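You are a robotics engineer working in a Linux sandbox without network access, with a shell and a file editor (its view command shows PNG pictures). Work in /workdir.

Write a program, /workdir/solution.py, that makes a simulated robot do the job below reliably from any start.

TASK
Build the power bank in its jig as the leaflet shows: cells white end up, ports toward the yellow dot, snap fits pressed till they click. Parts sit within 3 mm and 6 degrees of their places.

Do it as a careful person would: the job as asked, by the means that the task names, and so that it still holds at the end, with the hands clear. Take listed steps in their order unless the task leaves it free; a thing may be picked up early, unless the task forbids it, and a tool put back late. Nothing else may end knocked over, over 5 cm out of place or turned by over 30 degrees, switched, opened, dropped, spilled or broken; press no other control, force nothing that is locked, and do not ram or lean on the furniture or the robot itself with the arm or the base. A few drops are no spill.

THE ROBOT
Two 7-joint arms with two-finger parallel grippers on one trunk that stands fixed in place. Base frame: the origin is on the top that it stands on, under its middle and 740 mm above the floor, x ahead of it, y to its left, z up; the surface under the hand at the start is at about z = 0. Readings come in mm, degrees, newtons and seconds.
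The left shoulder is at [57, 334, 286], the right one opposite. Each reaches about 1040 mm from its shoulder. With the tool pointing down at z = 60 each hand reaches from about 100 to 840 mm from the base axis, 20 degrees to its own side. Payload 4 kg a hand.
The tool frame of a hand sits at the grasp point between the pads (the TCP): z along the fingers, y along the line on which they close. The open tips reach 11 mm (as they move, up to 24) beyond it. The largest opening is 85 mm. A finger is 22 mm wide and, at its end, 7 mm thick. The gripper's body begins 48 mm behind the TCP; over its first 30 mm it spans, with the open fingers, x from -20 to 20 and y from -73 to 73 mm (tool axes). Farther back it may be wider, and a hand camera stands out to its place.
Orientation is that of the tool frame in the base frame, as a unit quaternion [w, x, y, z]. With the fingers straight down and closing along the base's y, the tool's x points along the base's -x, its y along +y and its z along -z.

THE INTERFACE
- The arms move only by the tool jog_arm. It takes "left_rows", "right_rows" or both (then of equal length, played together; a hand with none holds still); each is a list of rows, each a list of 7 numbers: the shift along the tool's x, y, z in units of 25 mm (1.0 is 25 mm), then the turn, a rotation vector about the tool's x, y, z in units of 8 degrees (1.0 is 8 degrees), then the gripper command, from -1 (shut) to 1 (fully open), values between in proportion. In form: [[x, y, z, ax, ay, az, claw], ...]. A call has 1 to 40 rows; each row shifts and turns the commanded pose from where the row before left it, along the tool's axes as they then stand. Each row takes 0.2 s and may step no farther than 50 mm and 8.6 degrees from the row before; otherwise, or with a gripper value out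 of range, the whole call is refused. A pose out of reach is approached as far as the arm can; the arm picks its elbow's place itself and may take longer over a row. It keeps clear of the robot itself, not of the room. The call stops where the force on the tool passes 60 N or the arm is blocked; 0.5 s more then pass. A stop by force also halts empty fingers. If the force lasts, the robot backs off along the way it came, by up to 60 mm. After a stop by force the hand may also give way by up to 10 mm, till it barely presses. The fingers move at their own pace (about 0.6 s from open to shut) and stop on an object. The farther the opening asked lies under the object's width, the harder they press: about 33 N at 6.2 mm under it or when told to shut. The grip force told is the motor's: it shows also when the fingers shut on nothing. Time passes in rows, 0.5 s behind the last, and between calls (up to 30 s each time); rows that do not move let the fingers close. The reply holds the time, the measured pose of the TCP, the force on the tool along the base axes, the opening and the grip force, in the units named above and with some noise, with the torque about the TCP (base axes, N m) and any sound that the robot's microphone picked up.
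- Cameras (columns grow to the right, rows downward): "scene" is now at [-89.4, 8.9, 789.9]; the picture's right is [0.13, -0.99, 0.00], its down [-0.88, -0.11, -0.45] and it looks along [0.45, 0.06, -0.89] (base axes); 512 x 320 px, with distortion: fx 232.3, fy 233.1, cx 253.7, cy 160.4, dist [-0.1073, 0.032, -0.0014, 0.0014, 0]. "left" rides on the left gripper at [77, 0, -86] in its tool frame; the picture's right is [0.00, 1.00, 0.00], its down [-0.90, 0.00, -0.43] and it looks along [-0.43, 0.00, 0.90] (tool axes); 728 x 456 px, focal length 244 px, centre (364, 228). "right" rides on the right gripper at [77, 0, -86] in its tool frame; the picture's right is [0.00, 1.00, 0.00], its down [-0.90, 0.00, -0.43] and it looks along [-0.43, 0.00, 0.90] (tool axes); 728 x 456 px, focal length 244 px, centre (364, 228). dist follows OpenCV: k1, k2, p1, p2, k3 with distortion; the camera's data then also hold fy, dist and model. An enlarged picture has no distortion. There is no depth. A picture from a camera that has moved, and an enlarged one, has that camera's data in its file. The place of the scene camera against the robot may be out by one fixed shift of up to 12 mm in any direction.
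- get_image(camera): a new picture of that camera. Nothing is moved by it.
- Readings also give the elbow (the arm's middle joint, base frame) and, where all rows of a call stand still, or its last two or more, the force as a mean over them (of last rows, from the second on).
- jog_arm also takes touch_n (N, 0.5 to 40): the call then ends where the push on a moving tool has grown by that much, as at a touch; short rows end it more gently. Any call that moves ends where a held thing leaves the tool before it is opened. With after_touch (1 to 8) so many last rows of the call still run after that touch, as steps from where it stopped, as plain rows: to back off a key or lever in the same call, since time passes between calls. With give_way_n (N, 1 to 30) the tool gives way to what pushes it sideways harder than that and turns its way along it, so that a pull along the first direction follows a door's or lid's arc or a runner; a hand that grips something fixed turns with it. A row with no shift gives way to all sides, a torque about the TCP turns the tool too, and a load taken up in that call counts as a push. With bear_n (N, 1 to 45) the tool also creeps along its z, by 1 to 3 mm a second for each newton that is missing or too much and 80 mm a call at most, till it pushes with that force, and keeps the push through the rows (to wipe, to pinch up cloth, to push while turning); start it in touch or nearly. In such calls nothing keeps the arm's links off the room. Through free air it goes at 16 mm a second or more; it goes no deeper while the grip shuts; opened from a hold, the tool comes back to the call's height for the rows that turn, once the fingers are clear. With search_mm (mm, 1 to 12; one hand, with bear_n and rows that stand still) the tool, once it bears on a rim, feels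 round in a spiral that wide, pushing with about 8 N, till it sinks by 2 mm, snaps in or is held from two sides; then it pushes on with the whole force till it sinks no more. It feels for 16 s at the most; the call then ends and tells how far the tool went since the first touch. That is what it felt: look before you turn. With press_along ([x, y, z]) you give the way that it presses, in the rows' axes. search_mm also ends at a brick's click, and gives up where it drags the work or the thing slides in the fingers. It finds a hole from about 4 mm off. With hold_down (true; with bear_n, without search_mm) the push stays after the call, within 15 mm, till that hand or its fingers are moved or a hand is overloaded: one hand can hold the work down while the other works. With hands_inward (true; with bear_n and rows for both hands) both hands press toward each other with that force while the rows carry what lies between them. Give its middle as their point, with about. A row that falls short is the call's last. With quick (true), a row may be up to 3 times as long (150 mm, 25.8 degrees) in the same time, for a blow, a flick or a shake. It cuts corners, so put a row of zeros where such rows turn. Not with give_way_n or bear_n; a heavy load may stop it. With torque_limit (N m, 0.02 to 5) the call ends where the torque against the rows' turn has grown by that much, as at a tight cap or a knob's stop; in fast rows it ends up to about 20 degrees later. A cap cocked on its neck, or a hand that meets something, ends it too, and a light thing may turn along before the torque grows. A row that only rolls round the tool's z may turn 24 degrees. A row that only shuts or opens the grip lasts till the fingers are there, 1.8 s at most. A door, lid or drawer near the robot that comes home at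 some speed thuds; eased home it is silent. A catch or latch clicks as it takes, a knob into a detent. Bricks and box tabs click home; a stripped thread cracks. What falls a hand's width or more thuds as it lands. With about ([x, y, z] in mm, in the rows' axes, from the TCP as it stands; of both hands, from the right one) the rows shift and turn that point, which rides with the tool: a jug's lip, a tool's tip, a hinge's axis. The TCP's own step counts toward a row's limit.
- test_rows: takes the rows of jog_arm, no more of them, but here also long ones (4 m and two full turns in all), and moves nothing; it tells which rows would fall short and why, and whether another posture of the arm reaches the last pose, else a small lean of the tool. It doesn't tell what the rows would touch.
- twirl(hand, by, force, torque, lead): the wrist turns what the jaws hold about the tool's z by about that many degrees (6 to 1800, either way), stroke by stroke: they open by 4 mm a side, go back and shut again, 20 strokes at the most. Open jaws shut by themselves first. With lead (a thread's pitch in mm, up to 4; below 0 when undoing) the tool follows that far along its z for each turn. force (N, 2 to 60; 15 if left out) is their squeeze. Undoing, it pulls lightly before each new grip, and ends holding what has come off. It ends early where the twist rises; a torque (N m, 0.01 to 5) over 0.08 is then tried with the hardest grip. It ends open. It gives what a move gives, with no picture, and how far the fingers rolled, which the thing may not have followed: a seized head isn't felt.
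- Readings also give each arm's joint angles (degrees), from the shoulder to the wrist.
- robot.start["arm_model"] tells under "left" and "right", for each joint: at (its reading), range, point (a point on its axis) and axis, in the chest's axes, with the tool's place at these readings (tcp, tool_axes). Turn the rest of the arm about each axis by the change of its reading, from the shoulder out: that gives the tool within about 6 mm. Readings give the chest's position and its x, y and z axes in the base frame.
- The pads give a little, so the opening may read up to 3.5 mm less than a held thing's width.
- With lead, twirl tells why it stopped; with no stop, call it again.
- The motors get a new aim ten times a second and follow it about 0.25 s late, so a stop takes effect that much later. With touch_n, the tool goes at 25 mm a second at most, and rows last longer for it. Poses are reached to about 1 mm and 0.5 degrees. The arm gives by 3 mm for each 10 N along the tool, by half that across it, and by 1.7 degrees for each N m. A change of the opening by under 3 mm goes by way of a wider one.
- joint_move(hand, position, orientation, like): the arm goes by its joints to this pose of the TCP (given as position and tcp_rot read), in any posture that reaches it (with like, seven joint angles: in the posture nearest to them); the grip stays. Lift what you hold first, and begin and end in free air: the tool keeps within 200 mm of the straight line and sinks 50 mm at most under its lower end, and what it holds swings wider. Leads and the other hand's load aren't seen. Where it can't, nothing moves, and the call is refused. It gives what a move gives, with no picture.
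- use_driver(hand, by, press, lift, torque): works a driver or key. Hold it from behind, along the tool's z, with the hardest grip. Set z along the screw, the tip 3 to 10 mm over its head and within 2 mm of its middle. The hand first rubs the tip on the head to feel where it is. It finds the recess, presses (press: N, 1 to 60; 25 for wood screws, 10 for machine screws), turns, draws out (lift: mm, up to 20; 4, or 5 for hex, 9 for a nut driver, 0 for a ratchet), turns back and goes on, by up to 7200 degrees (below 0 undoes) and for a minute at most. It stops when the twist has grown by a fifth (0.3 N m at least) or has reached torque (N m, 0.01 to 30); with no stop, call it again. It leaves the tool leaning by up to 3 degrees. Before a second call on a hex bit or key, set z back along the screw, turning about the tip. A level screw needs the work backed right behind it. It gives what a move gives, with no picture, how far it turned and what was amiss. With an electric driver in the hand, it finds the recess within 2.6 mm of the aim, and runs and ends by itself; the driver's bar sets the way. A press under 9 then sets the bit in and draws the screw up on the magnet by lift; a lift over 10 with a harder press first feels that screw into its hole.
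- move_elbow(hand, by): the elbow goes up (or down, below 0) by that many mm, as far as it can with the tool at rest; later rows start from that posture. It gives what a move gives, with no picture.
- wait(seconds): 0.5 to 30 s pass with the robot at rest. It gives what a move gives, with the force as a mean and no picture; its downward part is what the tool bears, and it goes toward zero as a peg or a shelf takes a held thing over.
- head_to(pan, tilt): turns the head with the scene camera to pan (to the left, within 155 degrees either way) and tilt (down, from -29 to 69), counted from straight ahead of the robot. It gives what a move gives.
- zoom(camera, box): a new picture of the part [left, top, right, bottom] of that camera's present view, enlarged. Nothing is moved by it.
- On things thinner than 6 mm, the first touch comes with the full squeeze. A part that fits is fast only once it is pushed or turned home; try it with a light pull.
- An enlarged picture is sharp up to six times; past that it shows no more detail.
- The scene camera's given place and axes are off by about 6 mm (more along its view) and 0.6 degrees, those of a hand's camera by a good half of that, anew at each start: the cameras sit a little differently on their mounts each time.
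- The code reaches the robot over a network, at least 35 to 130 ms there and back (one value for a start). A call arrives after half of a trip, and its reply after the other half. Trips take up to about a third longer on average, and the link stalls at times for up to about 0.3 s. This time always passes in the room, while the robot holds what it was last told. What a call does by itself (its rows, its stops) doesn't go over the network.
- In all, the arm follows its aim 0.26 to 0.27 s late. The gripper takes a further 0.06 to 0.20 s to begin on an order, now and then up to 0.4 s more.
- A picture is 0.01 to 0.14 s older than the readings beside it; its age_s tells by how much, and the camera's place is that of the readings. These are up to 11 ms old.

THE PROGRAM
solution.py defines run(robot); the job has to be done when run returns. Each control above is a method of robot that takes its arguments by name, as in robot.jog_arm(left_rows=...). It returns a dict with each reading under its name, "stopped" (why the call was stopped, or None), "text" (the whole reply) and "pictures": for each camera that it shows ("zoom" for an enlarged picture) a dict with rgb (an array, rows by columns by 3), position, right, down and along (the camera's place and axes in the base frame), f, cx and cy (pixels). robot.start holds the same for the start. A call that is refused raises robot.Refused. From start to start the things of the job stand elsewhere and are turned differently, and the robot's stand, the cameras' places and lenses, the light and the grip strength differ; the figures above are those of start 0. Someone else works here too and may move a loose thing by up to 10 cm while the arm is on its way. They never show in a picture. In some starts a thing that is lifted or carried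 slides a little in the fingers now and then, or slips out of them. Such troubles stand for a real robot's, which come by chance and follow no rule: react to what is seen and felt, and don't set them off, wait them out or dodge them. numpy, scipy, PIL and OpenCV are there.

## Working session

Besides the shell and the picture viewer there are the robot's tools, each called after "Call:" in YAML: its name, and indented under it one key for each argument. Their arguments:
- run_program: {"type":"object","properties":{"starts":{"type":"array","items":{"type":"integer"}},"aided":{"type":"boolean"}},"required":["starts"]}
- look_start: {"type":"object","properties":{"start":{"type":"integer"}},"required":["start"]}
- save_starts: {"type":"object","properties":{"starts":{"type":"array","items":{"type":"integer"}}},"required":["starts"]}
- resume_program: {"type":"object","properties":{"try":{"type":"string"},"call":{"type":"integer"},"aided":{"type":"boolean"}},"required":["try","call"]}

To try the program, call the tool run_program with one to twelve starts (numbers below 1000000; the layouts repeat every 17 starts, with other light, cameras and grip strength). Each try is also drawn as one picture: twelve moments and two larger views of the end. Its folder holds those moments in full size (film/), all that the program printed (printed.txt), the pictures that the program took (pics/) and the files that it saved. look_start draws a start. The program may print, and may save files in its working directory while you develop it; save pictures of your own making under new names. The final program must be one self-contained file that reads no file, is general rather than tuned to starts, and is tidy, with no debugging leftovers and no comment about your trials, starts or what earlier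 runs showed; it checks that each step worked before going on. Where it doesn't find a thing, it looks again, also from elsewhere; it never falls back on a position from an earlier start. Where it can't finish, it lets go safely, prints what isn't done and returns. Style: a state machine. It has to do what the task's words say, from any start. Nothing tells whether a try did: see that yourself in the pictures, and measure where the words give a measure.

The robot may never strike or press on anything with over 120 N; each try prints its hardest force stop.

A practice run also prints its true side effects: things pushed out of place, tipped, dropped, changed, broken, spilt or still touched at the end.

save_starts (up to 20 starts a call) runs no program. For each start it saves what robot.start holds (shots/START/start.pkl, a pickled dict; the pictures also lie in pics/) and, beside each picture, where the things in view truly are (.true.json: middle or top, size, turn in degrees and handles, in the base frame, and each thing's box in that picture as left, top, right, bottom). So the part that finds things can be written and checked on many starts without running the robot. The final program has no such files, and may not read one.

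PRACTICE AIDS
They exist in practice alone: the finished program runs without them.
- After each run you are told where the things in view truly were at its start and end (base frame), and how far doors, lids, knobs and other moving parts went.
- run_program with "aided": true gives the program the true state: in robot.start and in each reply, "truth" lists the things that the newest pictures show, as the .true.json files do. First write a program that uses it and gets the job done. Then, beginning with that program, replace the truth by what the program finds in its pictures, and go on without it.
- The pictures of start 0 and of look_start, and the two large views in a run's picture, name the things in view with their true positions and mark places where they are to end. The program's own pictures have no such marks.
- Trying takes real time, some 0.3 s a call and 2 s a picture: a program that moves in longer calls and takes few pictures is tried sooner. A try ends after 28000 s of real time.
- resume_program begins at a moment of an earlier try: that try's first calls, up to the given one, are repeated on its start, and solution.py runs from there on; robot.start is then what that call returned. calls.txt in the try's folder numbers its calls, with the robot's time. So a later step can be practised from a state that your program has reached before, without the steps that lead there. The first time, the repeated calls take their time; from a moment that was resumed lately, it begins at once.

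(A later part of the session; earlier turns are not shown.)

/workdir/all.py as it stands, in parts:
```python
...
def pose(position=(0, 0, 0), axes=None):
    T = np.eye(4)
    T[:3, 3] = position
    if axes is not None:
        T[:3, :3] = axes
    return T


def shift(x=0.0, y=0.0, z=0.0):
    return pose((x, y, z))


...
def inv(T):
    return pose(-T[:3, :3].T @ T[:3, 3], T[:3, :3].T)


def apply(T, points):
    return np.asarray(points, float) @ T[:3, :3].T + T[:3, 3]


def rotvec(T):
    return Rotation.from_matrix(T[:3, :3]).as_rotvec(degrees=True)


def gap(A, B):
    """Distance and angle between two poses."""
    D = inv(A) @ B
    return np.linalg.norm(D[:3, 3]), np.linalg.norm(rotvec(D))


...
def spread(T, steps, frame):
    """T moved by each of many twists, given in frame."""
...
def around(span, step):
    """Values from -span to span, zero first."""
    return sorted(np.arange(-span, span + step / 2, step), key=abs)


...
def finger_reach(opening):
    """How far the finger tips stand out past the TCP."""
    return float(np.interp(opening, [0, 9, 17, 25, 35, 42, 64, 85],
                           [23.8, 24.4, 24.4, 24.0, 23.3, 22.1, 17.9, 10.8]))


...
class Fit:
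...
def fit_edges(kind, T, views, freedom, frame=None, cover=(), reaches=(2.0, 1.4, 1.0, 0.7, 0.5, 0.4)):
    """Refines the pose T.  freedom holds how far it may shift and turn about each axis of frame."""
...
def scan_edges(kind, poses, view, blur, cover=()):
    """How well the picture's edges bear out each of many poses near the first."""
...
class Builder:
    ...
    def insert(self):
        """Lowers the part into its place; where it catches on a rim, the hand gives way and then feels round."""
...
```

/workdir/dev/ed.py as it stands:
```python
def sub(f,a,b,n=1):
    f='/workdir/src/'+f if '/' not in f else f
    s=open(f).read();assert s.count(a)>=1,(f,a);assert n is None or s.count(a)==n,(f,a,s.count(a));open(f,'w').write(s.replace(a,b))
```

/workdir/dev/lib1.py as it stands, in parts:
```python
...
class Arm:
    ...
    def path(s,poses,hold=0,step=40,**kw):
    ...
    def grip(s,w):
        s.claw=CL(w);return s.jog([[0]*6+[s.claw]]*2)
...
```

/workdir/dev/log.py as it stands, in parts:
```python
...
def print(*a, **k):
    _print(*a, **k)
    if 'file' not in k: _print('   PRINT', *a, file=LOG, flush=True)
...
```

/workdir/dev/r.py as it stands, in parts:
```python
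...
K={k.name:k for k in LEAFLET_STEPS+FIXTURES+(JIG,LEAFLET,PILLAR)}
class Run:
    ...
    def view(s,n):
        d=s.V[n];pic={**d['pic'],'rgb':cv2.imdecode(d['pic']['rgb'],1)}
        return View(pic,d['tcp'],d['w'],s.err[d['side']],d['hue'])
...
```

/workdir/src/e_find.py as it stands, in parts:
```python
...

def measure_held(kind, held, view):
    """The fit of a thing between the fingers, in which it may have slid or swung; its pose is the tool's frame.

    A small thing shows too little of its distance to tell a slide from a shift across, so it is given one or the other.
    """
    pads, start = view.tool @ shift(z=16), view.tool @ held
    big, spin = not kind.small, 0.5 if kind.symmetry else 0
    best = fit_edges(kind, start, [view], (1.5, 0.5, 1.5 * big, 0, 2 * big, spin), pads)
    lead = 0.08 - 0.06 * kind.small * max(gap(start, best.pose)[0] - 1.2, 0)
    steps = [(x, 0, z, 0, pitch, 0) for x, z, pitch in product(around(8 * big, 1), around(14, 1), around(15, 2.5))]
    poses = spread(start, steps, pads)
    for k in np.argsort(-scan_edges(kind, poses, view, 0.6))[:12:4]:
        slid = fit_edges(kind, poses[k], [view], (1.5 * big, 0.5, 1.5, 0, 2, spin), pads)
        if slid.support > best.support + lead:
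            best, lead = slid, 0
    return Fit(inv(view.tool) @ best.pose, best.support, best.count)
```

View /tmp/m.png

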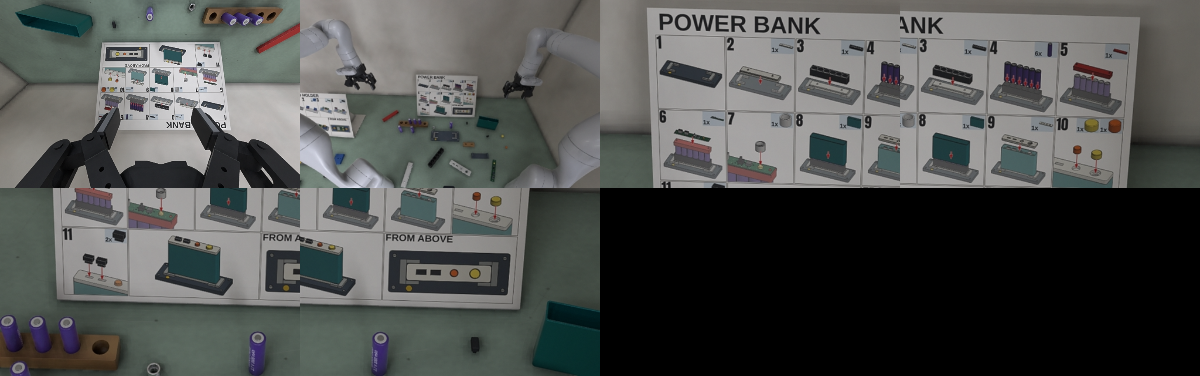

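```bash
cd /workdir && cp -r src /tmp/src_v1 && cp -r src dev/src_v1 && python3 - <<'E'
import sys;sys.path.insert(0,'dev')
from ed import sub
s=open('src/e_find.py').read()
i=s.index('def measure_held')
s=s[:i]+'''def bite(kind, held):
    """How far a held thing can slide before it leaves the fingers."""
    return float(np.clip(finger_reach(kind.grip[2]) - apply(held, kind.corners)[:, 2].min(), 0, 38))


def measure_held(kind, held, view):
    """The fit of a thing between the fingers, in which it may have slid or swung; its pose is the tool's frame.

    A small thing shows too little of its distance to tell a slide from a shift across, so it is given one or the other.
    """
    pads, start = view.tool @ shift(z=16), view.tool @ held
    big, spin = not kind.small, 0.5 if kind.symmetry else 0
    best = fit_edges(kind, start, [view], (1.5, 0.5, 1.5 * big, 0, 2 * big, spin), pads)
    merit = best.support + 0.06 - 0.06 * kind.small * max(gap(start, best.pose)[0] - 1.2, 0)
    slides = sorted(np.arange(-30 if big else -8, bite(kind, held)), key=abs)
    for across, swings in ((around(2 * big, 1), [0]), (around(12 * big, 1.5), around(15, 2.5))):
        poses = spread(start, [(x, 0, z, 0, swing, 0) for x, z, swing in product(across, slides, swings)], pads)
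        for k in np.argsort(-scan_edges(kind, poses, view, 0.6))[:6:3]:
            slid = fit_edges(kind, poses[k], [view], (1.5 * big, 0.5, 1.5, 0, 2, spin), pads)
            moved = inv(pads) @ slid.pose @ inv(start) @ pads
            value = slid.support - 0.012 * abs(rotvec(moved)[1]) - 0.008 * abs(moved[0, 3])
            if value > merit:
                best, merit = slid, value
    return Fit(inv(view.tool) @ best.pose, best.support, best.count)


'''
open('src/e_find.py','w').write(s)
E
cat > dev/h.py <<'E'
from r import *
import time,collections
rows=collections.defaultdict(list)
for f in sorted(glob.glob('/workdir/runs/%s/data.pkl'%(sys.argv[1] if len(sys.argv)>1 else '01[89]_start[34]*'))):
    name=f.split('/')[-2];R=Run(name)
    for i,c in enumerate(R.C):
        if c[0]!='held': continue
        kind=K[c[2]];v=R.view(c[1][0]);t=time.time();fit=measure_held(kind,c[3],v);dt=time.time()-t
        tr=[x for x in R.V[c[1][0]]['truth'] or [] if kind.name.split()[-1] in x['name'] and np.linalg.norm(x['centre']-apply(v.tool@c[3],kind.middle))<32]
        tr=sorted(tr,key=lambda x:np.linalg.norm(x['centre']-apply(v.tool@c[3],kind.middle)))[:1]
        e=apply(inv(v.tool),tr[0]['centre'])-apply(fit.pose,kind.middle) if tr else np.zeros(3)
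        rows[kind.name].append((*e,fit.support,dt))
        if abs(e).max()>1.5 or fit.support<.7: print(name,i,kind.name,'err',e,'sup %.2f n %d'%(fit.support,fit.count),'rot',rotvec(fit.pose@inv(c[3])),tr and tr[0].get('tilt'))
for k,r in rows.items(): r=np.array(r);print('%-18s n %d'%(k,len(r)),'mean',r[:,:3].mean(0),'sd',r[:,:3].std(0),'min sup %.2f dt %.1f'%(r[:,3].min(),r[:,4].mean()))
E
timeout 560 python3 dev/h.py
```

```text
018_start34 23 cell err [-3.33 -0.59  0.33] sup 0.84 n 140 rot [ 0.   -0.79 -0.  ] 4
018_start34 24 cell err [-6.06 -0.72  2.5 ] sup 0.84 n 140 rot [ 0.    0.05 -0.  ] 6
018_start34 28 cell err [-1.81  0.21  1.15] sup 0.87 n 141 rot [-0.    0.72 -0.  ] 1
018_start34 29 cell err [-6.72 -0.66  2.9 ] sup 0.83 n 143 rot [ 0.   -0.42 -0.  ] 6
018_start34 30 cell err [-5.36 -0.68  2.6 ] sup 0.80 n 140 rot [ 0.   -0.13  0.  ] 4
018_start34 35 cell err [-4.31 -0.06  1.78] sup 0.84 n 139 rot [-0.   -0.29 -0.  ] 5
018_start43 30 cell err [-2.74  0.07 -0.8 ] sup 0.84 n 146 rot [ 0.   0.6 -0. ] 4
019_start35 6 cell err [ 1.2   0.84 -2.13] sup 0.84 n 166 rot [-0.   -0.01 -0.  ] 1
019_start35 24 cell err [ 0.96 -0.62 -3.37] sup 0.97 n 170 rot [ 0.   -0.55 -0.  ] 1
019_start35 25 cell err [-3.76 -0.47  5.76] sup 0.93 n 160 rot [0.   0.53 0.  ] 3
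019_start35 44 cell err [-0.69  0.46  1.92] sup 0.96 n 45 rot [ 0.    0.93 -0.  ] 1
019_start36 29 cell err [0. 0. 0.] sup 0.30 n 50 rot [0.   0.15 0.  ] []
019_start37 15 cell err [ 0.52 -0.35 -1.83] sup 0.94 n 149 rot [-0.   -0.21  0.  ] 0
019_start38 6 bottom cap err [ 0.57 -0.12 -1.51] sup 0.96 n 253 rot [0.   0.13 0.05] 0
019_start38 18 cell err [ 0.83  0.32 -2.  ] sup 0.95 n 145 rot [-0.    0.35  0.  ] 1
019_start40 41 sleeve err [ 1.93 -0.11  1.  ] sup 0.97 n 138 rot [-0.   -4.65 -0.07] 2
019_start41 58 dust stopper err [-21.64  -0.51  19.76] sup 0.90 n 21 rot [ 0.   -0.    0.01] 1
bottom cap         n 9 mean [ 0.05 -0.14 -0.64] sd [0.41 0.41 0.58] min sup 0.88 dt 2.0
black cell holder  n 9 mean [-0.23 -0.03 -0.22] sd [0.27 0.42 0.35] min sup 0.89 dt 3.6
cell               n 70 mean [-0.86 -0.05  0.  ] sd [1.43 0.39 1.19] min sup 0.30 dt 1.5
red cell holder    n 8 mean [-0.75  0.08 -0.45] sd [0.29 0.29 0.47] min sup 0.89 dt 1.1
charge board       n 9 mean [-0.51 -0.17 -0.32] sd [0.27 0.43 0.38] min sup 0.78 dt 1.7
torch reflector    n 8 mean [-0.83 -0.04  0.14] sd [0.24 0.37 0.42] min sup 0.97 dt 0.2
sleeve             n 11 mean [ 0.19  0.13 -0.11] sd [0.77 0.47 0.87] min sup 0.79 dt 2.8
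top cap            n 5 mean [-0.51  0.09 -0.33] sd [0.29 0.28 0.22] min sup 0.95 dt 1.5
torch lens         n 6 mean [-0.7  -0.28 -0.02] sd [0.36 0.27 0.34] min sup 1.00 dt 0.1
button             n 2 mean [-0.85 -0.51 -0.19] sd [0.06 0.08 0.2 ] min sup 0.97 dt 0.1
dust stopper       n 7 mean [-3.25 -0.13  2.42] sd [7.51 0.38 7.1 ] min sup 0.77 dt 0.1
```

```bash
cd /workdir && wc -l src/*.py dev/*.py && cat src/a_head.py src/b_view.py src/c_models.py
```

```text
   101 src/a_head.py
   142 src/b_view.py
   288 src/c_models.py
   142 src/d_fit.py
   294 src/e_find.py
   121 src/f_bench.py
   202 src/g_arm.py
   201 src/h_plan.py
   426 src/i_build.py
    15 dev/a.py
    48 dev/cal1.py
    48 dev/collect.py
    20 dev/data.py
    34 dev/dims.py
    19 dev/dv.py
    12 dev/e1.py
    20 dev/e2.py
    18 dev/e3.py
    22 dev/e4.py
    39 dev/e5.py
    30 dev/e6.py
    18 dev/e7.py
     3 dev/ed.py
    24 dev/exp1.py
    19 dev/fix0.py
    14 dev/h.py
    20 dev/layouts.py
    45 dev/lib0.py
    43 dev/lib1.py
    73 dev/log.py
    15 dev/m.py
   111 dev/mech.py
     8 dev/mont.py
    26 dev/p.py
    33 dev/px.py
    21 dev/r.py
    24 dev/t.py
     6 dev/tr.py
    10 dev/u.py
     6 dev/v.py
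    14 dev/x.py
  2775 total
"""Builds the power bank in its jig, step by step as the leaflet shows.

Lengths are in mm, angles in degrees, forces in N.  A pose is a 4 x 4 matrix.
"""
import re
from dataclasses import dataclass, replace
from enum import Enum
from functools import cached_property
from heapq import heappop, heappush
from itertools import count, islice, product
from operator import attrgetter, itemgetter

import cv2
import numpy as np
from scipy import ndimage
from scipy.optimize import least_squares
from scipy.spatial import cKDTree
from scipy.spatial.transform import Rotation


# ------------------------------------------------------------------ geometry

def pose(position=(0, 0, 0), axes=None):
    T = np.eye(4)
    T[:3, 3] = position
    if axes is not None:
        T[:3, :3] = axes
    return T


def shift(x=0.0, y=0.0, z=0.0):
    return pose((x, y, z))


def turn(axis, degrees):
    return twist([0, 0, 0, *(degrees * (axis == name) for name in "xyz")])


def twist(step):
    """The pose of a shift and a rotation vector in degrees."""
    return pose(step[:3], cv2.Rodrigues(np.radians(np.asarray(step[3:], float)))[0])


def inv(T):
    return pose(-T[:3, :3].T @ T[:3, 3], T[:3, :3].T)


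def apply(T, points):
    return np.asarray(points, float) @ T[:3, :3].T + T[:3, 3]


def rotvec(T):
    return Rotation.from_matrix(T[:3, :3]).as_rotvec(degrees=True)


def gap(A, B):
    """Distance and angle between two poses."""
    D = inv(A) @ B
    return np.linalg.norm(D[:3, 3]), np.linalg.norm(rotvec(D))


def blend(A, B, t):
    D = inv(A) @ B
    return A @ twist(t * np.r_[D[:3, 3], rotvec(D)])


def spread(T, steps, frame):
    """T moved by each of many twists, given in frame."""
    steps = np.asarray(steps, float)
    moves = np.tile(np.eye(4), (len(steps), 1, 1))
    moves[:, :3, 3] = steps[:, :3]
    moves[:, :3, :3] = Rotation.from_rotvec(steps[:, 3:], degrees=True).as_matrix()
    return frame @ moves @ (inv(frame) @ T)


def around(span, step):
    """Values from -span to span, zero first."""
    return sorted(np.arange(-span, span + step / 2, step), key=abs)


def heading(vector):
    return np.degrees(np.arctan2(vector[1], vector[0]))


def wrap(degrees):
    return (degrees + 180) % 360 - 180


def flat(x, y, z, yaw):
    return shift(x, y, z) @ turn("z", yaw)


def tool_down(x, y, z, yaw):
    """The tool pointing down, its camera looking toward the heading yaw."""
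    return flat(x, y, z, yaw) @ turn("y", 180)


def tool_yaw(T):
    return heading(T[:3, 1]) - 90


# ------------------------------------------------------------------ pictures

CAMERA_MOUNT = shift(77, 0, -86) @ turn("y", -25.5) @ turn("z", 90)
CAMERA_F, CAMERA_SIZE = 244.1, (728, 456)

# Log colours against the mat's.  Each has a range of brightness, a range of hue
# (red - green, blue - green) from pale to deep, and a spread of hue.
COLOURS = {
    "mat": ((-0.4, 0.25), (0.0, 0.0), (0.01, 0.0), 0.03),
    "shadow": ((-1.2, -0.4), (0.0, -0.01), (0.02, 0.0), 0.03),
    "white": ((0.2, 1.0), (0.10, 0.06), (0.12, 0.08), 0.035),
    "steel": ((-0.5, 0.2), (0.09, 0.04), (0.11, 0.08), 0.03),
    "black": ((-3.0, -0.55), (0.06, 0.07), (0.12, 0.13), 0.04),
    "slate": ((-0.7, -0.1), (0.02, 0.18), (0.02, 0.21), 0.03),
    "purple": ((-1.4, 0.3), (0.11, 0.27), (0.42, 0.95), 0.04),
    "red": ((-1.5, 0.1), (0.62, 0.03), (1.25, 0.05), 0.06),
    "teal": ((-2.2, 0.0), (-0.17, 0.04), (-1.50, 0.12), 0.045),
    "green": ((-1.5, -0.2), (-0.16, -0.09), (-0.90, -0.32), 0.045),
    "yellow": ((-0.7, 0.5), (0.15, -0.33), (0.21, -0.85), 0.04),
    "orange": ((-1.1, 0.1), (0.59, -0.42), (0.76, -0.95), 0.045),
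    "wood": ((-2.2, 0.2), (0.27, -0.18), (0.48, -0.28), 0.05),
}


class View:
    """A picture of a hand's camera, with the pose of the tool when it was taken."""

    def __init__(self, picture, tcp, opening, mount_error, mat_hue=None):
        axes = np.stack([picture["right"], picture["down"], picture["along"]], 1)
        self.tool = pose(tcp, Rotation.from_matrix(axes @ CAMERA_MOUNT[:3, :3].T).as_matrix())
        self.f = picture["f"]
        self.centre = np.array([picture["cx"], picture["cy"]])
        self.rgb = picture["rgb"].astype(np.float32)
        self.size = np.array(self.rgb.shape[1::-1])
        self.mat_hue = mat_hue
        self.hand = hand_prisms(opening)
        self._blurred = {}
        self.remount(mount_error)

    def remount(self, mount_error):
        self.camera = self.tool @ CAMERA_MOUNT @ twist(mount_error)
        self.eye = self.camera[:3, 3]

    def project(self, points):
        local = (points - self.eye) @ self.camera[:3, :3]
        return local[..., :2] / np.maximum(local[..., 2:], 1.0) * self.f + self.centre

    def pixel_size(self, points):
        return (points - self.eye) @ self.camera[:3, 2] / self.f

    def scale_at(self, point):
        return max(float(self.pixel_size(point)), 0.05)

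    def on_level(self, pixels, z):
        """Where the rays through pixels meet the level z."""
        xy = (np.asarray(pixels, float) - self.centre) / self.f
        rays = xy @ self.camera[:3, :2].T + self.camera[:3, 2]
        return self.eye + rays * ((z - self.eye[2]) / np.minimum(rays[..., 2:], -1e-3))

    def inside(self, pixels, margin=1):
        return np.all((pixels > margin) & (pixels < self.size - margin), -1)

    def tone(self, blur):
        """The smoothed picture on a scale that evens out bright and dark edges."""
        if blur not in self._blurred:
            self._blurred[blur] = np.sqrt(cv2.GaussianBlur(self.rgb, (0, 0), blur) + 4)
        return self._blurred[blur]

    def outlines(self, solids, T):
        """The outlines in the picture of convex solids at pose T."""
        pixels = [np.clip(self.project(apply(T, solid.corners)), -2e4, 2e4) for solid in solids]
        return [cv2.convexHull(p.astype(np.float32))[:, 0] for p in pixels]

    def covered(self, solids, T, grow=0.0):
        """The pixels that solids at pose T cover, grown by so many pixels."""
        mask = paint(np.zeros(self.size[::-1], np.uint8), self.outlines(solids, T))
        return cv2.dilate(mask, np.ones((2 * int(grow) + 1,) * 2)) > 0

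    @cached_property
    def hand_mask(self):
        return self.covered(self.hand, self.tool, self.f / 50)

    @cached_property
    def labels(self):
        """For each pixel the nearest of COLOURS."""
        log = np.log(cv2.GaussianBlur(self.rgb, (0, 0), 0.7) + 8)
        light = log.mean(2)
        hue = log[..., [0, 2]] - log[..., 1:2]
        if self.mat_hue is None:
            self.mat_hue = np.median(hue[:self.size[1] // 2].reshape(-1, 2), 0)
        centre = self.mat_hue
        for reach in (0.09, 0.06, 0.05):
            mat = (np.linalg.norm(hue - centre, axis=2) < reach) & (light > 3.8)
            if mat.mean() < 0.03:
                break
            centre = np.median(hue[mat], 0)
        self.mat_hue = centre
        level = np.median(light[mat]) if mat.any() else np.median(light)
        mat &= abs(light - level) < 0.45
        small = [cv2.GaussianBlur(cv2.resize(a.astype(np.float32), None, fx=1 / 8, fy=1 / 8,
                                             interpolation=cv2.INTER_AREA), (0, 0), 6)
                 for a in (mat * (light - level), mat)]
        local = cv2.resize(small[0] / (small[1] + 0.02), tuple(self.size))
        self.light, self.hue = light - level - local, (hue - centre).astype(np.float32)
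        return np.argmin([self._misfit(*colour) for colour in COLOURS.values()], 0).astype(np.uint8)

    def ground_hue(self):
        """The mat's hue as this picture shows it."""
        self.mask("mat")
        return self.mat_hue

    def _misfit(self, brightness, pale, deep, spread):
        a, b = self.hue[..., 0] - pale[0], self.hue[..., 1] - pale[1]
        da, db = deep[0] - pale[0], deep[1] - pale[1]
        t = np.clip((a * da + b * db) / (da * da + db * db), 0, 1)
        off_hue = ((a - t * da) ** 2 + (b - t * db) ** 2) / spread ** 2
        return off_hue + ((self.light - np.clip(self.light, *brightness)) / 0.13) ** 2

    def mask(self, *colours):
        return np.isin(list(COLOURS), colours)[self.labels]

    def shows(self, points, colours):
        """Which points are in view, and which of these have one of the colours."""
        pixels = self.project(points)
        u, v = np.moveaxis(np.clip(pixels, 0, self.size - 1).astype(int), -1, 0)
        seen = self.inside(pixels) & ~self.hand_mask[v, u]
        return seen, seen & self.mask(*colours)[v, u]


def paint(image, polygons):
    for polygon in polygons:
        cv2.fillConvexPoly(image, np.round((polygon - 0.5) * 8).astype(np.int32), 1, shift=3)
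    return image


def sample(image, pixels):
    """Values of an image at an (n, m, 2) array of pixel places."""
    pixels = (pixels - 0.5).astype(np.float32)
    return cv2.remap(image, pixels[..., 0], pixels[..., 1], cv2.INTER_LINEAR,
                     borderMode=cv2.BORDER_REPLICATE)


# ------------------------------------------------------------------ shapes

class Prism:
    """An upright prism with rounded corners; a hole is only its rims."""

    def __init__(self, length, width, z0, z1, x=0.0, y=0.0, r=0.0, hole=False, rims=(0, 1), bevel=0.0):
        self.z, self.hole, self.rims = (z0, z1), hole, rims
        self.rim_heights = (z0 + bevel, z1 - bevel)
        self.middle, self.half = np.array([x, y]), np.array([length, width]) / 2
        points, normals = [], []
        core = self.half - r
        signs = np.array([(1, 1), (-1, 1), (-1, -1), (1, -1)])
        spacing = 2.5 if length > 40 else 1.2
        for k in range(4):
            for angle in (np.arange(r * 1.3 // 1) + 0.5) / max(r * 1.3 // 1, 1) if r > 1.6 else ():
                normal = np.array([np.cos((k + angle) * np.pi / 2), np.sin((k + angle) * np.pi / 2)])
                points.append(signs[k] * core + r * normal)
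                normals.append(normal)
            a, b = signs[k] * core, signs[(k + 1) % 4] * core
            normal = (signs[k] + signs[(k + 1) % 4]) / 2
            count = int(np.linalg.norm(b - a) / spacing)
            for t in (np.arange(count) + 0.5) / max(count, 1):
                points.append(a + t * (b - a) + r * normal)
                normals.append(normal)
        self.outline = np.reshape(points, (-1, 2)) + self.middle
        self.normals = np.reshape(normals, (-1, 2))
        angles = np.arange(16) * np.pi / 8 if r > 1.6 else np.arange(4) * np.pi / 2
        sides = np.c_[np.cos(angles), np.sin(angles)]
        self.core, self.r = signs * core + self.middle, r
        self.planes = np.r_[np.c_[sides, 0 * angles], [[0, 0, 1], [0, 0, -1]]]
        self.offsets = np.r_[(sides @ self.core.T).max(1) + r, z1 - bevel, -z0 - bevel]
        ring = (self.core[:, None] + r * sides).reshape(-1, 2)
        ring = cv2.convexHull(ring.astype(np.float32))[:, 0] if r > 1.6 else signs * self.half + self.middle
        self.corners = np.array([(*p, z) for z in self.z for p in ring])

    def surface(self):
        """Points on its sides and its top, a few mm apart."""
        ring = np.r_[self.outline[::2], self.corners[:, :2]]
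        heights = np.linspace(*self.z, int((self.z[1] - self.z[0]) / 12) + 2)
        across = [np.linspace(-h, h, int(h / 4) + 3)[1:-1] for h in self.half - 0.3 * self.r]
        inner = list(product(*across)) + self.middle
        return np.array([(*p, z) for z in heights for p in ring] + [(*p, self.z[1]) for p in inner])

    def edges(self, eye):
        """Points and directions of the edges that face the eye."""
        facing = ((eye[:2] - self.outline) * self.normals).sum(1) > 0
        along = np.c_[-self.normals[:, 1], self.normals[:, 0], np.zeros(len(facing))]
        points, directions = [np.zeros((0, 3))], [np.zeros((0, 3))]
        for rim in self.rims:
            seen = (eye[2] > self.z[1] if rim else eye[2] < self.z[0]) | (facing & (not self.hole))
            points.append(np.c_[self.outline, np.full(len(seen), self.rim_heights[rim])][seen])
            directions.append(along[seen])
        heights = np.arange(self.z[0] + 1.5, self.z[1] - 1, 1.5)
        if not self.hole and len(heights):
            for corner in self._tangent_corners(eye):
                points.append(np.c_[np.tile(corner, (len(heights), 1)), heights])
                directions.append(np.tile([0.0, 0, 1], (len(heights), 1)))
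        return np.concatenate(points), np.concatenate(directions)

    def _tangent_corners(self, eye):
        away = self.core - eye[:2]
        distance = np.linalg.norm(away, axis=1)
        if np.all(abs(eye[:2] - self.middle) < self.half + 1):
            return []
        base = heading(self.middle - eye[:2])
        found = []
        for side in (1, -1):
            angles = side * wrap(heading(away.T) - base) + np.degrees(np.arcsin(np.minimum(self.r / distance, 1)))
            k = angles.argmax()
            normal = np.radians(base + side * (angles[k] + 90))
            found.append(self.core[k] + self.r * np.array([np.cos(normal), np.sin(normal)]))
        return found

    def hides(self, points, eye, margin):
        """Which points lie behind the prism, grown by margin, as seen from the eye."""
        start = points @ self.planes.T - self.offsets - margin
        slope = (eye - points) @ self.planes.T
        t = -start / np.where(abs(slope) < 1e-9, 1e-9, slope)
        enter = np.where(slope < -1e-9, t, 0).max(1)
        leave = np.where(slope < -1e-9, 1, t).min(1)
        return np.maximum(enter, 0) < leave


def disc(diameter, z0, z1, x=0.0, y=0.0, **options):
    return Prism(diameter, diameter, z0, z1, x, y, diameter / 2, **options)


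class Easel:
    """A sheet that leans back from its foot at x = 0."""
    hole, width, height, lean, depth = False, 420.0, 265.0, 0.52, 195.0

    def __init__(self):
        section = [(0, 0), (self.lean * self.height, self.height), (self.depth, self.height), (self.depth, 0)]
        self.corners = np.array([(x, y, z) for x, z in section for y in (-self.width / 2, self.width / 2)])

    def surface(self):
        heights, half = np.linspace(0, self.height, 34), self.width / 2
        return np.array([(self.lean * z, y, z) for z in heights for y in np.linspace(-half, half, 36)]
                        + [(x, y, z) for z in heights[::2] for y in (-half, half)
                           for x in np.arange(self.lean * z, self.depth, 14)])


UPRIGHT, OVERTURNED, ON_END = np.eye(4), turn("x", 180), turn("y", 90)
ON_SIDES = (turn("x", 90), turn("x", -90))


@dataclass(eq=False)
class Kind:
    """A kind of thing.  Its origin is the middle of its underside, x points to the ports."""
    name: str
    colours: tuple
    prisms: list
    symmetry: int = 180        # the turn after which it looks the same; 0 if it is round
    glossy: bool = False       # whether it may mirror the mat or the light
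    spots: tuple = ()          # (x, y, z, colours): what tells it from a like thing
    tumbled: tuple = ()        # the ways it can lie other than upright
    grip: tuple = ()           # x, height of the finger tips and width where it is held
    press: tuple = ()          # places along x, height and opening of the finger tips that press it, force
    snaps: bool = False
    seat: float = 0.0          # height of its underside over the jig's plate when built in
    entry: float = 0.0         # how far over its seat it first meets what it goes on
    places: tuple = (0.0,)     # where along the jig it belongs

    def __post_init__(self):
        self.solids = [p for p in self.prisms if not p.hole]
        self.corners = np.concatenate([p.corners for p in self.solids])
        self.surface = np.concatenate([p.surface() for p in self.solids])
        self.size = np.ptp(self.corners, axis=0)
        self.middle = np.array([0, 0, self.size[2] / 2])
        self.long, self.small = self.size[0] > 40, self.size.max() < 40


PITCH = 20.4
POCKETS = tuple(PITCH * (k - 2.5) for k in range(6))
PORTS, SWITCH, LAMP = (42.0, 20.0), -8.0, -40.0
PLATE_TOP = 12.0
GROUND, PALE = ("mat", "shadow"), ("white", "steel")
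DARK = ("black", "steel", "mat", "shadow", "green", "slate")

JIG = Kind("jig", ("slate", "steel", "white"), [
    Prism(182, 68, 0, PLATE_TOP, r=3),
    disc(10, PLATE_TOP, PLATE_TOP, 60, 27, hole=True),
    *[disc(6, PLATE_TOP, 12.6, x, y, hole=True) for x in (-84, 84) for y in (-26, 26)],
    *[Prism(10, 40, PLATE_TOP, 17, x, r=1) for x in (-70.5, 70.5)],
    *[Prism(20, 5.5, PLATE_TOP, 16, x, y, r=1) for x in (-55.5, 55.5) for y in (-17.2, 17.2)],
], symmetry=360, spots=((60, 27, PLATE_TOP, ("yellow",)),))

LEAFLET = Kind("leaflet", PALE, [Easel()], symmetry=360)
PILLAR = Kind("pillar of the robot", PALE, [disc(110, 0, 330)], symmetry=0)
PILLARS = ((57, 334), (57, -334), (-15, 0))
CELL_RACK = Kind("cell rack", ("wood", "orange"), [Prism(200, 36, 0, 22, r=3)])
STOPPER_STAND = Kind("stopper stand", ("wood", "orange"), [Prism(76, 28, 0, 10, r=3)])
BOARD_REST = Kind("board rest", ("slate",), [Prism(106, 28, 0, 3), *[Prism(8, 28, 3, 12, x) for x in (-49, 49)]])

BOTTOM_CAP = Kind("bottom cap", PALE, [
    Prism(130.2, 28.1, 0, 7, r=3), Prism(125.2, 22.9, 7, 10, r=1),
    *[disc(5, 10, 14, x, rims=(0,)) for x in (-41, 41)],
], spots=tuple((x, 0, 10, ("white",)) for x in (-20, -8, 8, 20)), tumbled=(OVERTURNED,),
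    grip=(0, 1.5, 28), press=((0,), 10, 0, 24), snaps=True, entry=5)

BLACK_HOLDER = Kind("black cell holder", ("black",), [
    Prism(125, 22.9, 0, 25, r=2), *[disc(19.9, 25, 25, x, hole=True, rims=(1,)) for x in POCKETS],
], tumbled=(OVERTURNED, *ON_SIDES), grip=(0, 9, 22.9), press=((0,), 25, 8, 18), snaps=True, seat=10.2, entry=4)

CELL = Kind("cell", ("purple",), [
    disc(18.3, 0, 65, bevel=1.2), disc(13.2, 65, 65, hole=True, rims=(1,)), disc(7.4, 65, 66, rims=(1,)),
], symmetry=0, spots=tuple((x, y, 65, ("white",)) for x, y in ((5.2, 0), (-5.2, 0), (0, 5.2), (0, -5.2))),
    tumbled=(OVERTURNED, ON_END), grip=(0, 42, 18.3), seat=15, entry=20, places=POCKETS)

RED_HOLDER = Kind("red cell holder", ("red",), [
    Prism(124.5, 23, 0, 14, r=1), *[disc(3.3, 14, 18.5, x, rims=(0,)) for x in (-56, 56)],
    *[disc(20, 0, 0, x, hole=True, rims=(0,)) for x in POCKETS],
], tumbled=(OVERTURNED, *ON_SIDES), grip=(0, 2, 23), press=((0,), 14, 0, 20), seat=71.1, entry=10)

BOARD = Kind("charge board", ("green", "teal"), [
    Prism(121.9, 20.9, 0, 1.6), *[Prism(14.3, 7, 1.6, 13, x) for x in PORTS],
    Prism(8, 8, 1.6, 5.6, SWITCH), Prism(8, 8, 1.6, 5.6, -21, r=1), disc(8, 1.6, 5.6, LAMP),
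    *[disc(4.3, 0, 1.6, x, hole=True) for x in (-56, 56)],
], symmetry=360, glossy=True, spots=((LAMP, 0, 5, ("yellow",)),), tumbled=(turn("x", 132), turn("x", -132)),
    grip=(31, 4, 7), press=((20,), 13, 0, 12), snaps=True, seat=85.2, entry=4.5)

REFLECTOR = Kind("torch reflector", PALE + ("black",), [
    disc(14.8, 0, 11), disc(11.5, 11, 11, hole=True, rims=(1,)), disc(8.4, 0, 0, hole=True, rims=(0,)),
], symmetry=0, glossy=True, spots=tuple((x, y, 11, PALE) for x, y in ((6, 0), (-6, 0), (0, 6), (0, -6))),
    tumbled=(OVERTURNED, ON_END), grip=(0, 3, 14.8), press=((0,), 11, 0, 10), snaps=True, seat=86.8, entry=4, places=(LAMP,))

SLEEVE = Kind("sleeve", ("teal",), [
    Prism(129.6, 27.7, 0, 92, r=3), Prism(126.4, 24, 0, 92, r=1, hole=True),
], tumbled=(ON_SIDES[0], ON_END), grip=(0, 64, 28), press=((0,), 92, 19, 20), snaps=True, seat=7.2, entry=91)

TOP_CAP = Kind("top cap", PALE, [
    Prism(129.6, 27.9, 3, 10, r=3.5), Prism(125, 23, 0, 3, r=1),
    *[Prism(12.5, 4.6, 0, 10, x, hole=True) for x in PORTS],
    disc(12.4, 10, 10, SWITCH, hole=True, rims=(1,)), disc(16.4, 10, 10, LAMP, hole=True, rims=(1,)),
], symmetry=360, spots=((20, 0, 10, DARK), (42, 0, 10, DARK), (LAMP, 0, 10, DARK),
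                        (-21, 0, 10, ("white",)), (42, 6, 10, ("white",))), tumbled=(OVERTURNED,),
    grip=(0, 4, 27.9), press=((6, -50, 50), 10, 0, 24), snaps=True, seat=96.1, entry=3)

LENS = Kind("torch lens", ("yellow",), [disc(15.9, 0, 9, bevel=0.9)], symmetry=0, tumbled=(ON_END,),
            grip=(0, 4.8, 15.9), press=((0,), 9, 0, 12), snaps=True, seat=101.9, entry=4.2, places=(LAMP,))

BUTTON = Kind("button", ("orange",), [disc(11.9, 0, 9, bevel=0.9)], symmetry=0, tumbled=(ON_END,),
              grip=(0, 4.8, 11.9), press=((0,), 9, 0, 12), snaps=True, seat=101.9, entry=4.2, places=(SWITCH,))

STOPPER = Kind("dust stopper", ("black",), [
    Prism(15.8, 9.1, 6, 14, r=1, bevel=0.9), Prism(12, 4.2, 0, 6, r=0.5),
], tumbled=(OVERTURNED, ON_SIDES[0], ON_END),
    grip=(0, 7, 9.1), press=((0,), 14, 0, 20), seat=100.1, entry=6, places=PORTS)

LEAFLET_STEPS = (BOTTOM_CAP, BLACK_HOLDER, CELL, RED_HOLDER, BOARD, REFLECTOR, SLEEVE, TOP_CAP,
                 LENS, BUTTON, STOPPER)
LATE_PARTS = LEAFLET_STEPS[3:]
POWER_BANK = Kind("power bank", (), [Prism(130, 28, 0, 106), Prism(100, 16, 106, 114)])
DULL_PARTS = (REFLECTOR, STOPPER)      # a patch of shadow may be taken for one of these
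FIXTURES = (CELL_RACK, STOPPER_STAND, BOARD_REST)

# Things that may hide others come first; those that look alike go together.
SEARCH_ORDER = ((CELL_RACK,), (CELL,), (SLEEVE,), (BOARD,), (RED_HOLDER,), (BLACK_HOLDER,), (TOP_CAP, BOTTOM_CAP),
                (STOPPER_STAND,), (BOARD_REST,), (LENS,), (BUTTON,), DULL_PARTS)


@dataclass(eq=False)
class Thing:
    kind: Kind
    pose: np.ndarray
    score: float = 1.0         # how well the pictures bear it out
    examined: bool = False     # whether its pose was measured from close by

    @property
    def middle(self):
        return apply(self.pose, self.kind.middle)

    @property
    def corners(self):
        return apply(self.pose, self.kind.corners)

    @property
    def surface(self):
        return apply(self.pose, self.kind.surface)

    @property
    def level(self):
        return max(self.corners[:, 2].min(), 0.0)

    @property
    def top(self):
        return self.corners[:, 2].max()

    @property
    def upright(self):
        return self.pose[2, 2] > 0.9

    def distance_to(self, other):
        """The gap between two things as seen from above; a mm or two where one lies over the other."""
        return float(cKDTree(other.surface[:, :2]).query(self.surface[:, :2])[0].min())

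    def overlaps(self, other):
        """Whether two sightings are so near that they must be of one thing."""
        reach = 12 if self.upright and other.upright else 0.4 * self.kind.size.max() + 6
        offset = apply(inv(self.pose), other.middle) - self.kind.middle
        if self.kind.long:
            return abs(offset[0]) < 0.7 * self.kind.size[0] and np.linalg.norm(offset[1:]) < 20
        return np.linalg.norm(offset[:2] if self.upright else offset) < reach


def finger_reach(opening):
    """How far the finger tips stand out past the TCP."""
    return float(np.interp(opening, [0, 9, 17, 25, 35, 42, 64, 85],
                           [23.8, 24.4, 24.4, 24.0, 23.3, 22.1, 17.9, 10.8]))


def hand_boxes(opening):
    """The hand in its tool frame, as rows of x0, x1, y0, y1, z0, z1."""
    tip, y = finger_reach(opening), opening / 2
    finger = [(-11, 11, y, y + 7, tip - 38, tip), (-11, 11, y, y + 14, tip - 42, tip - 6.5),
              (-16, 16, y, y + 20, tip - 46, tip - 35), (-18, 18, y, y + 33, -60, tip - 40),
              (-20, 20, min(y, 12), min(y + 45, 73), -60, tip - 58)]
    body = [(-20, 20, -73, 73, -100, -48), (-40, 40, -42, 42, -220, -98), (-57, -20, -16, 16, -125, -83),
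            (60, 101, -15, 15, -130, -82), (30, 82, -48, 48, -180, -134), (-52, 52, -52, 52, -360, -220)]
    return np.array(finger + [(a, b, -d, -c, e, f) for a, b, c, d, e, f in finger] + body, float)


def hand_prisms(opening):
    """What of the hand its own camera sees."""
    return [Prism(b - a, d - c, e, f, (a + b) / 2, (c + d) / 2)
            for a, b, c, d, e, f in hand_boxes(opening)[:11]]
```

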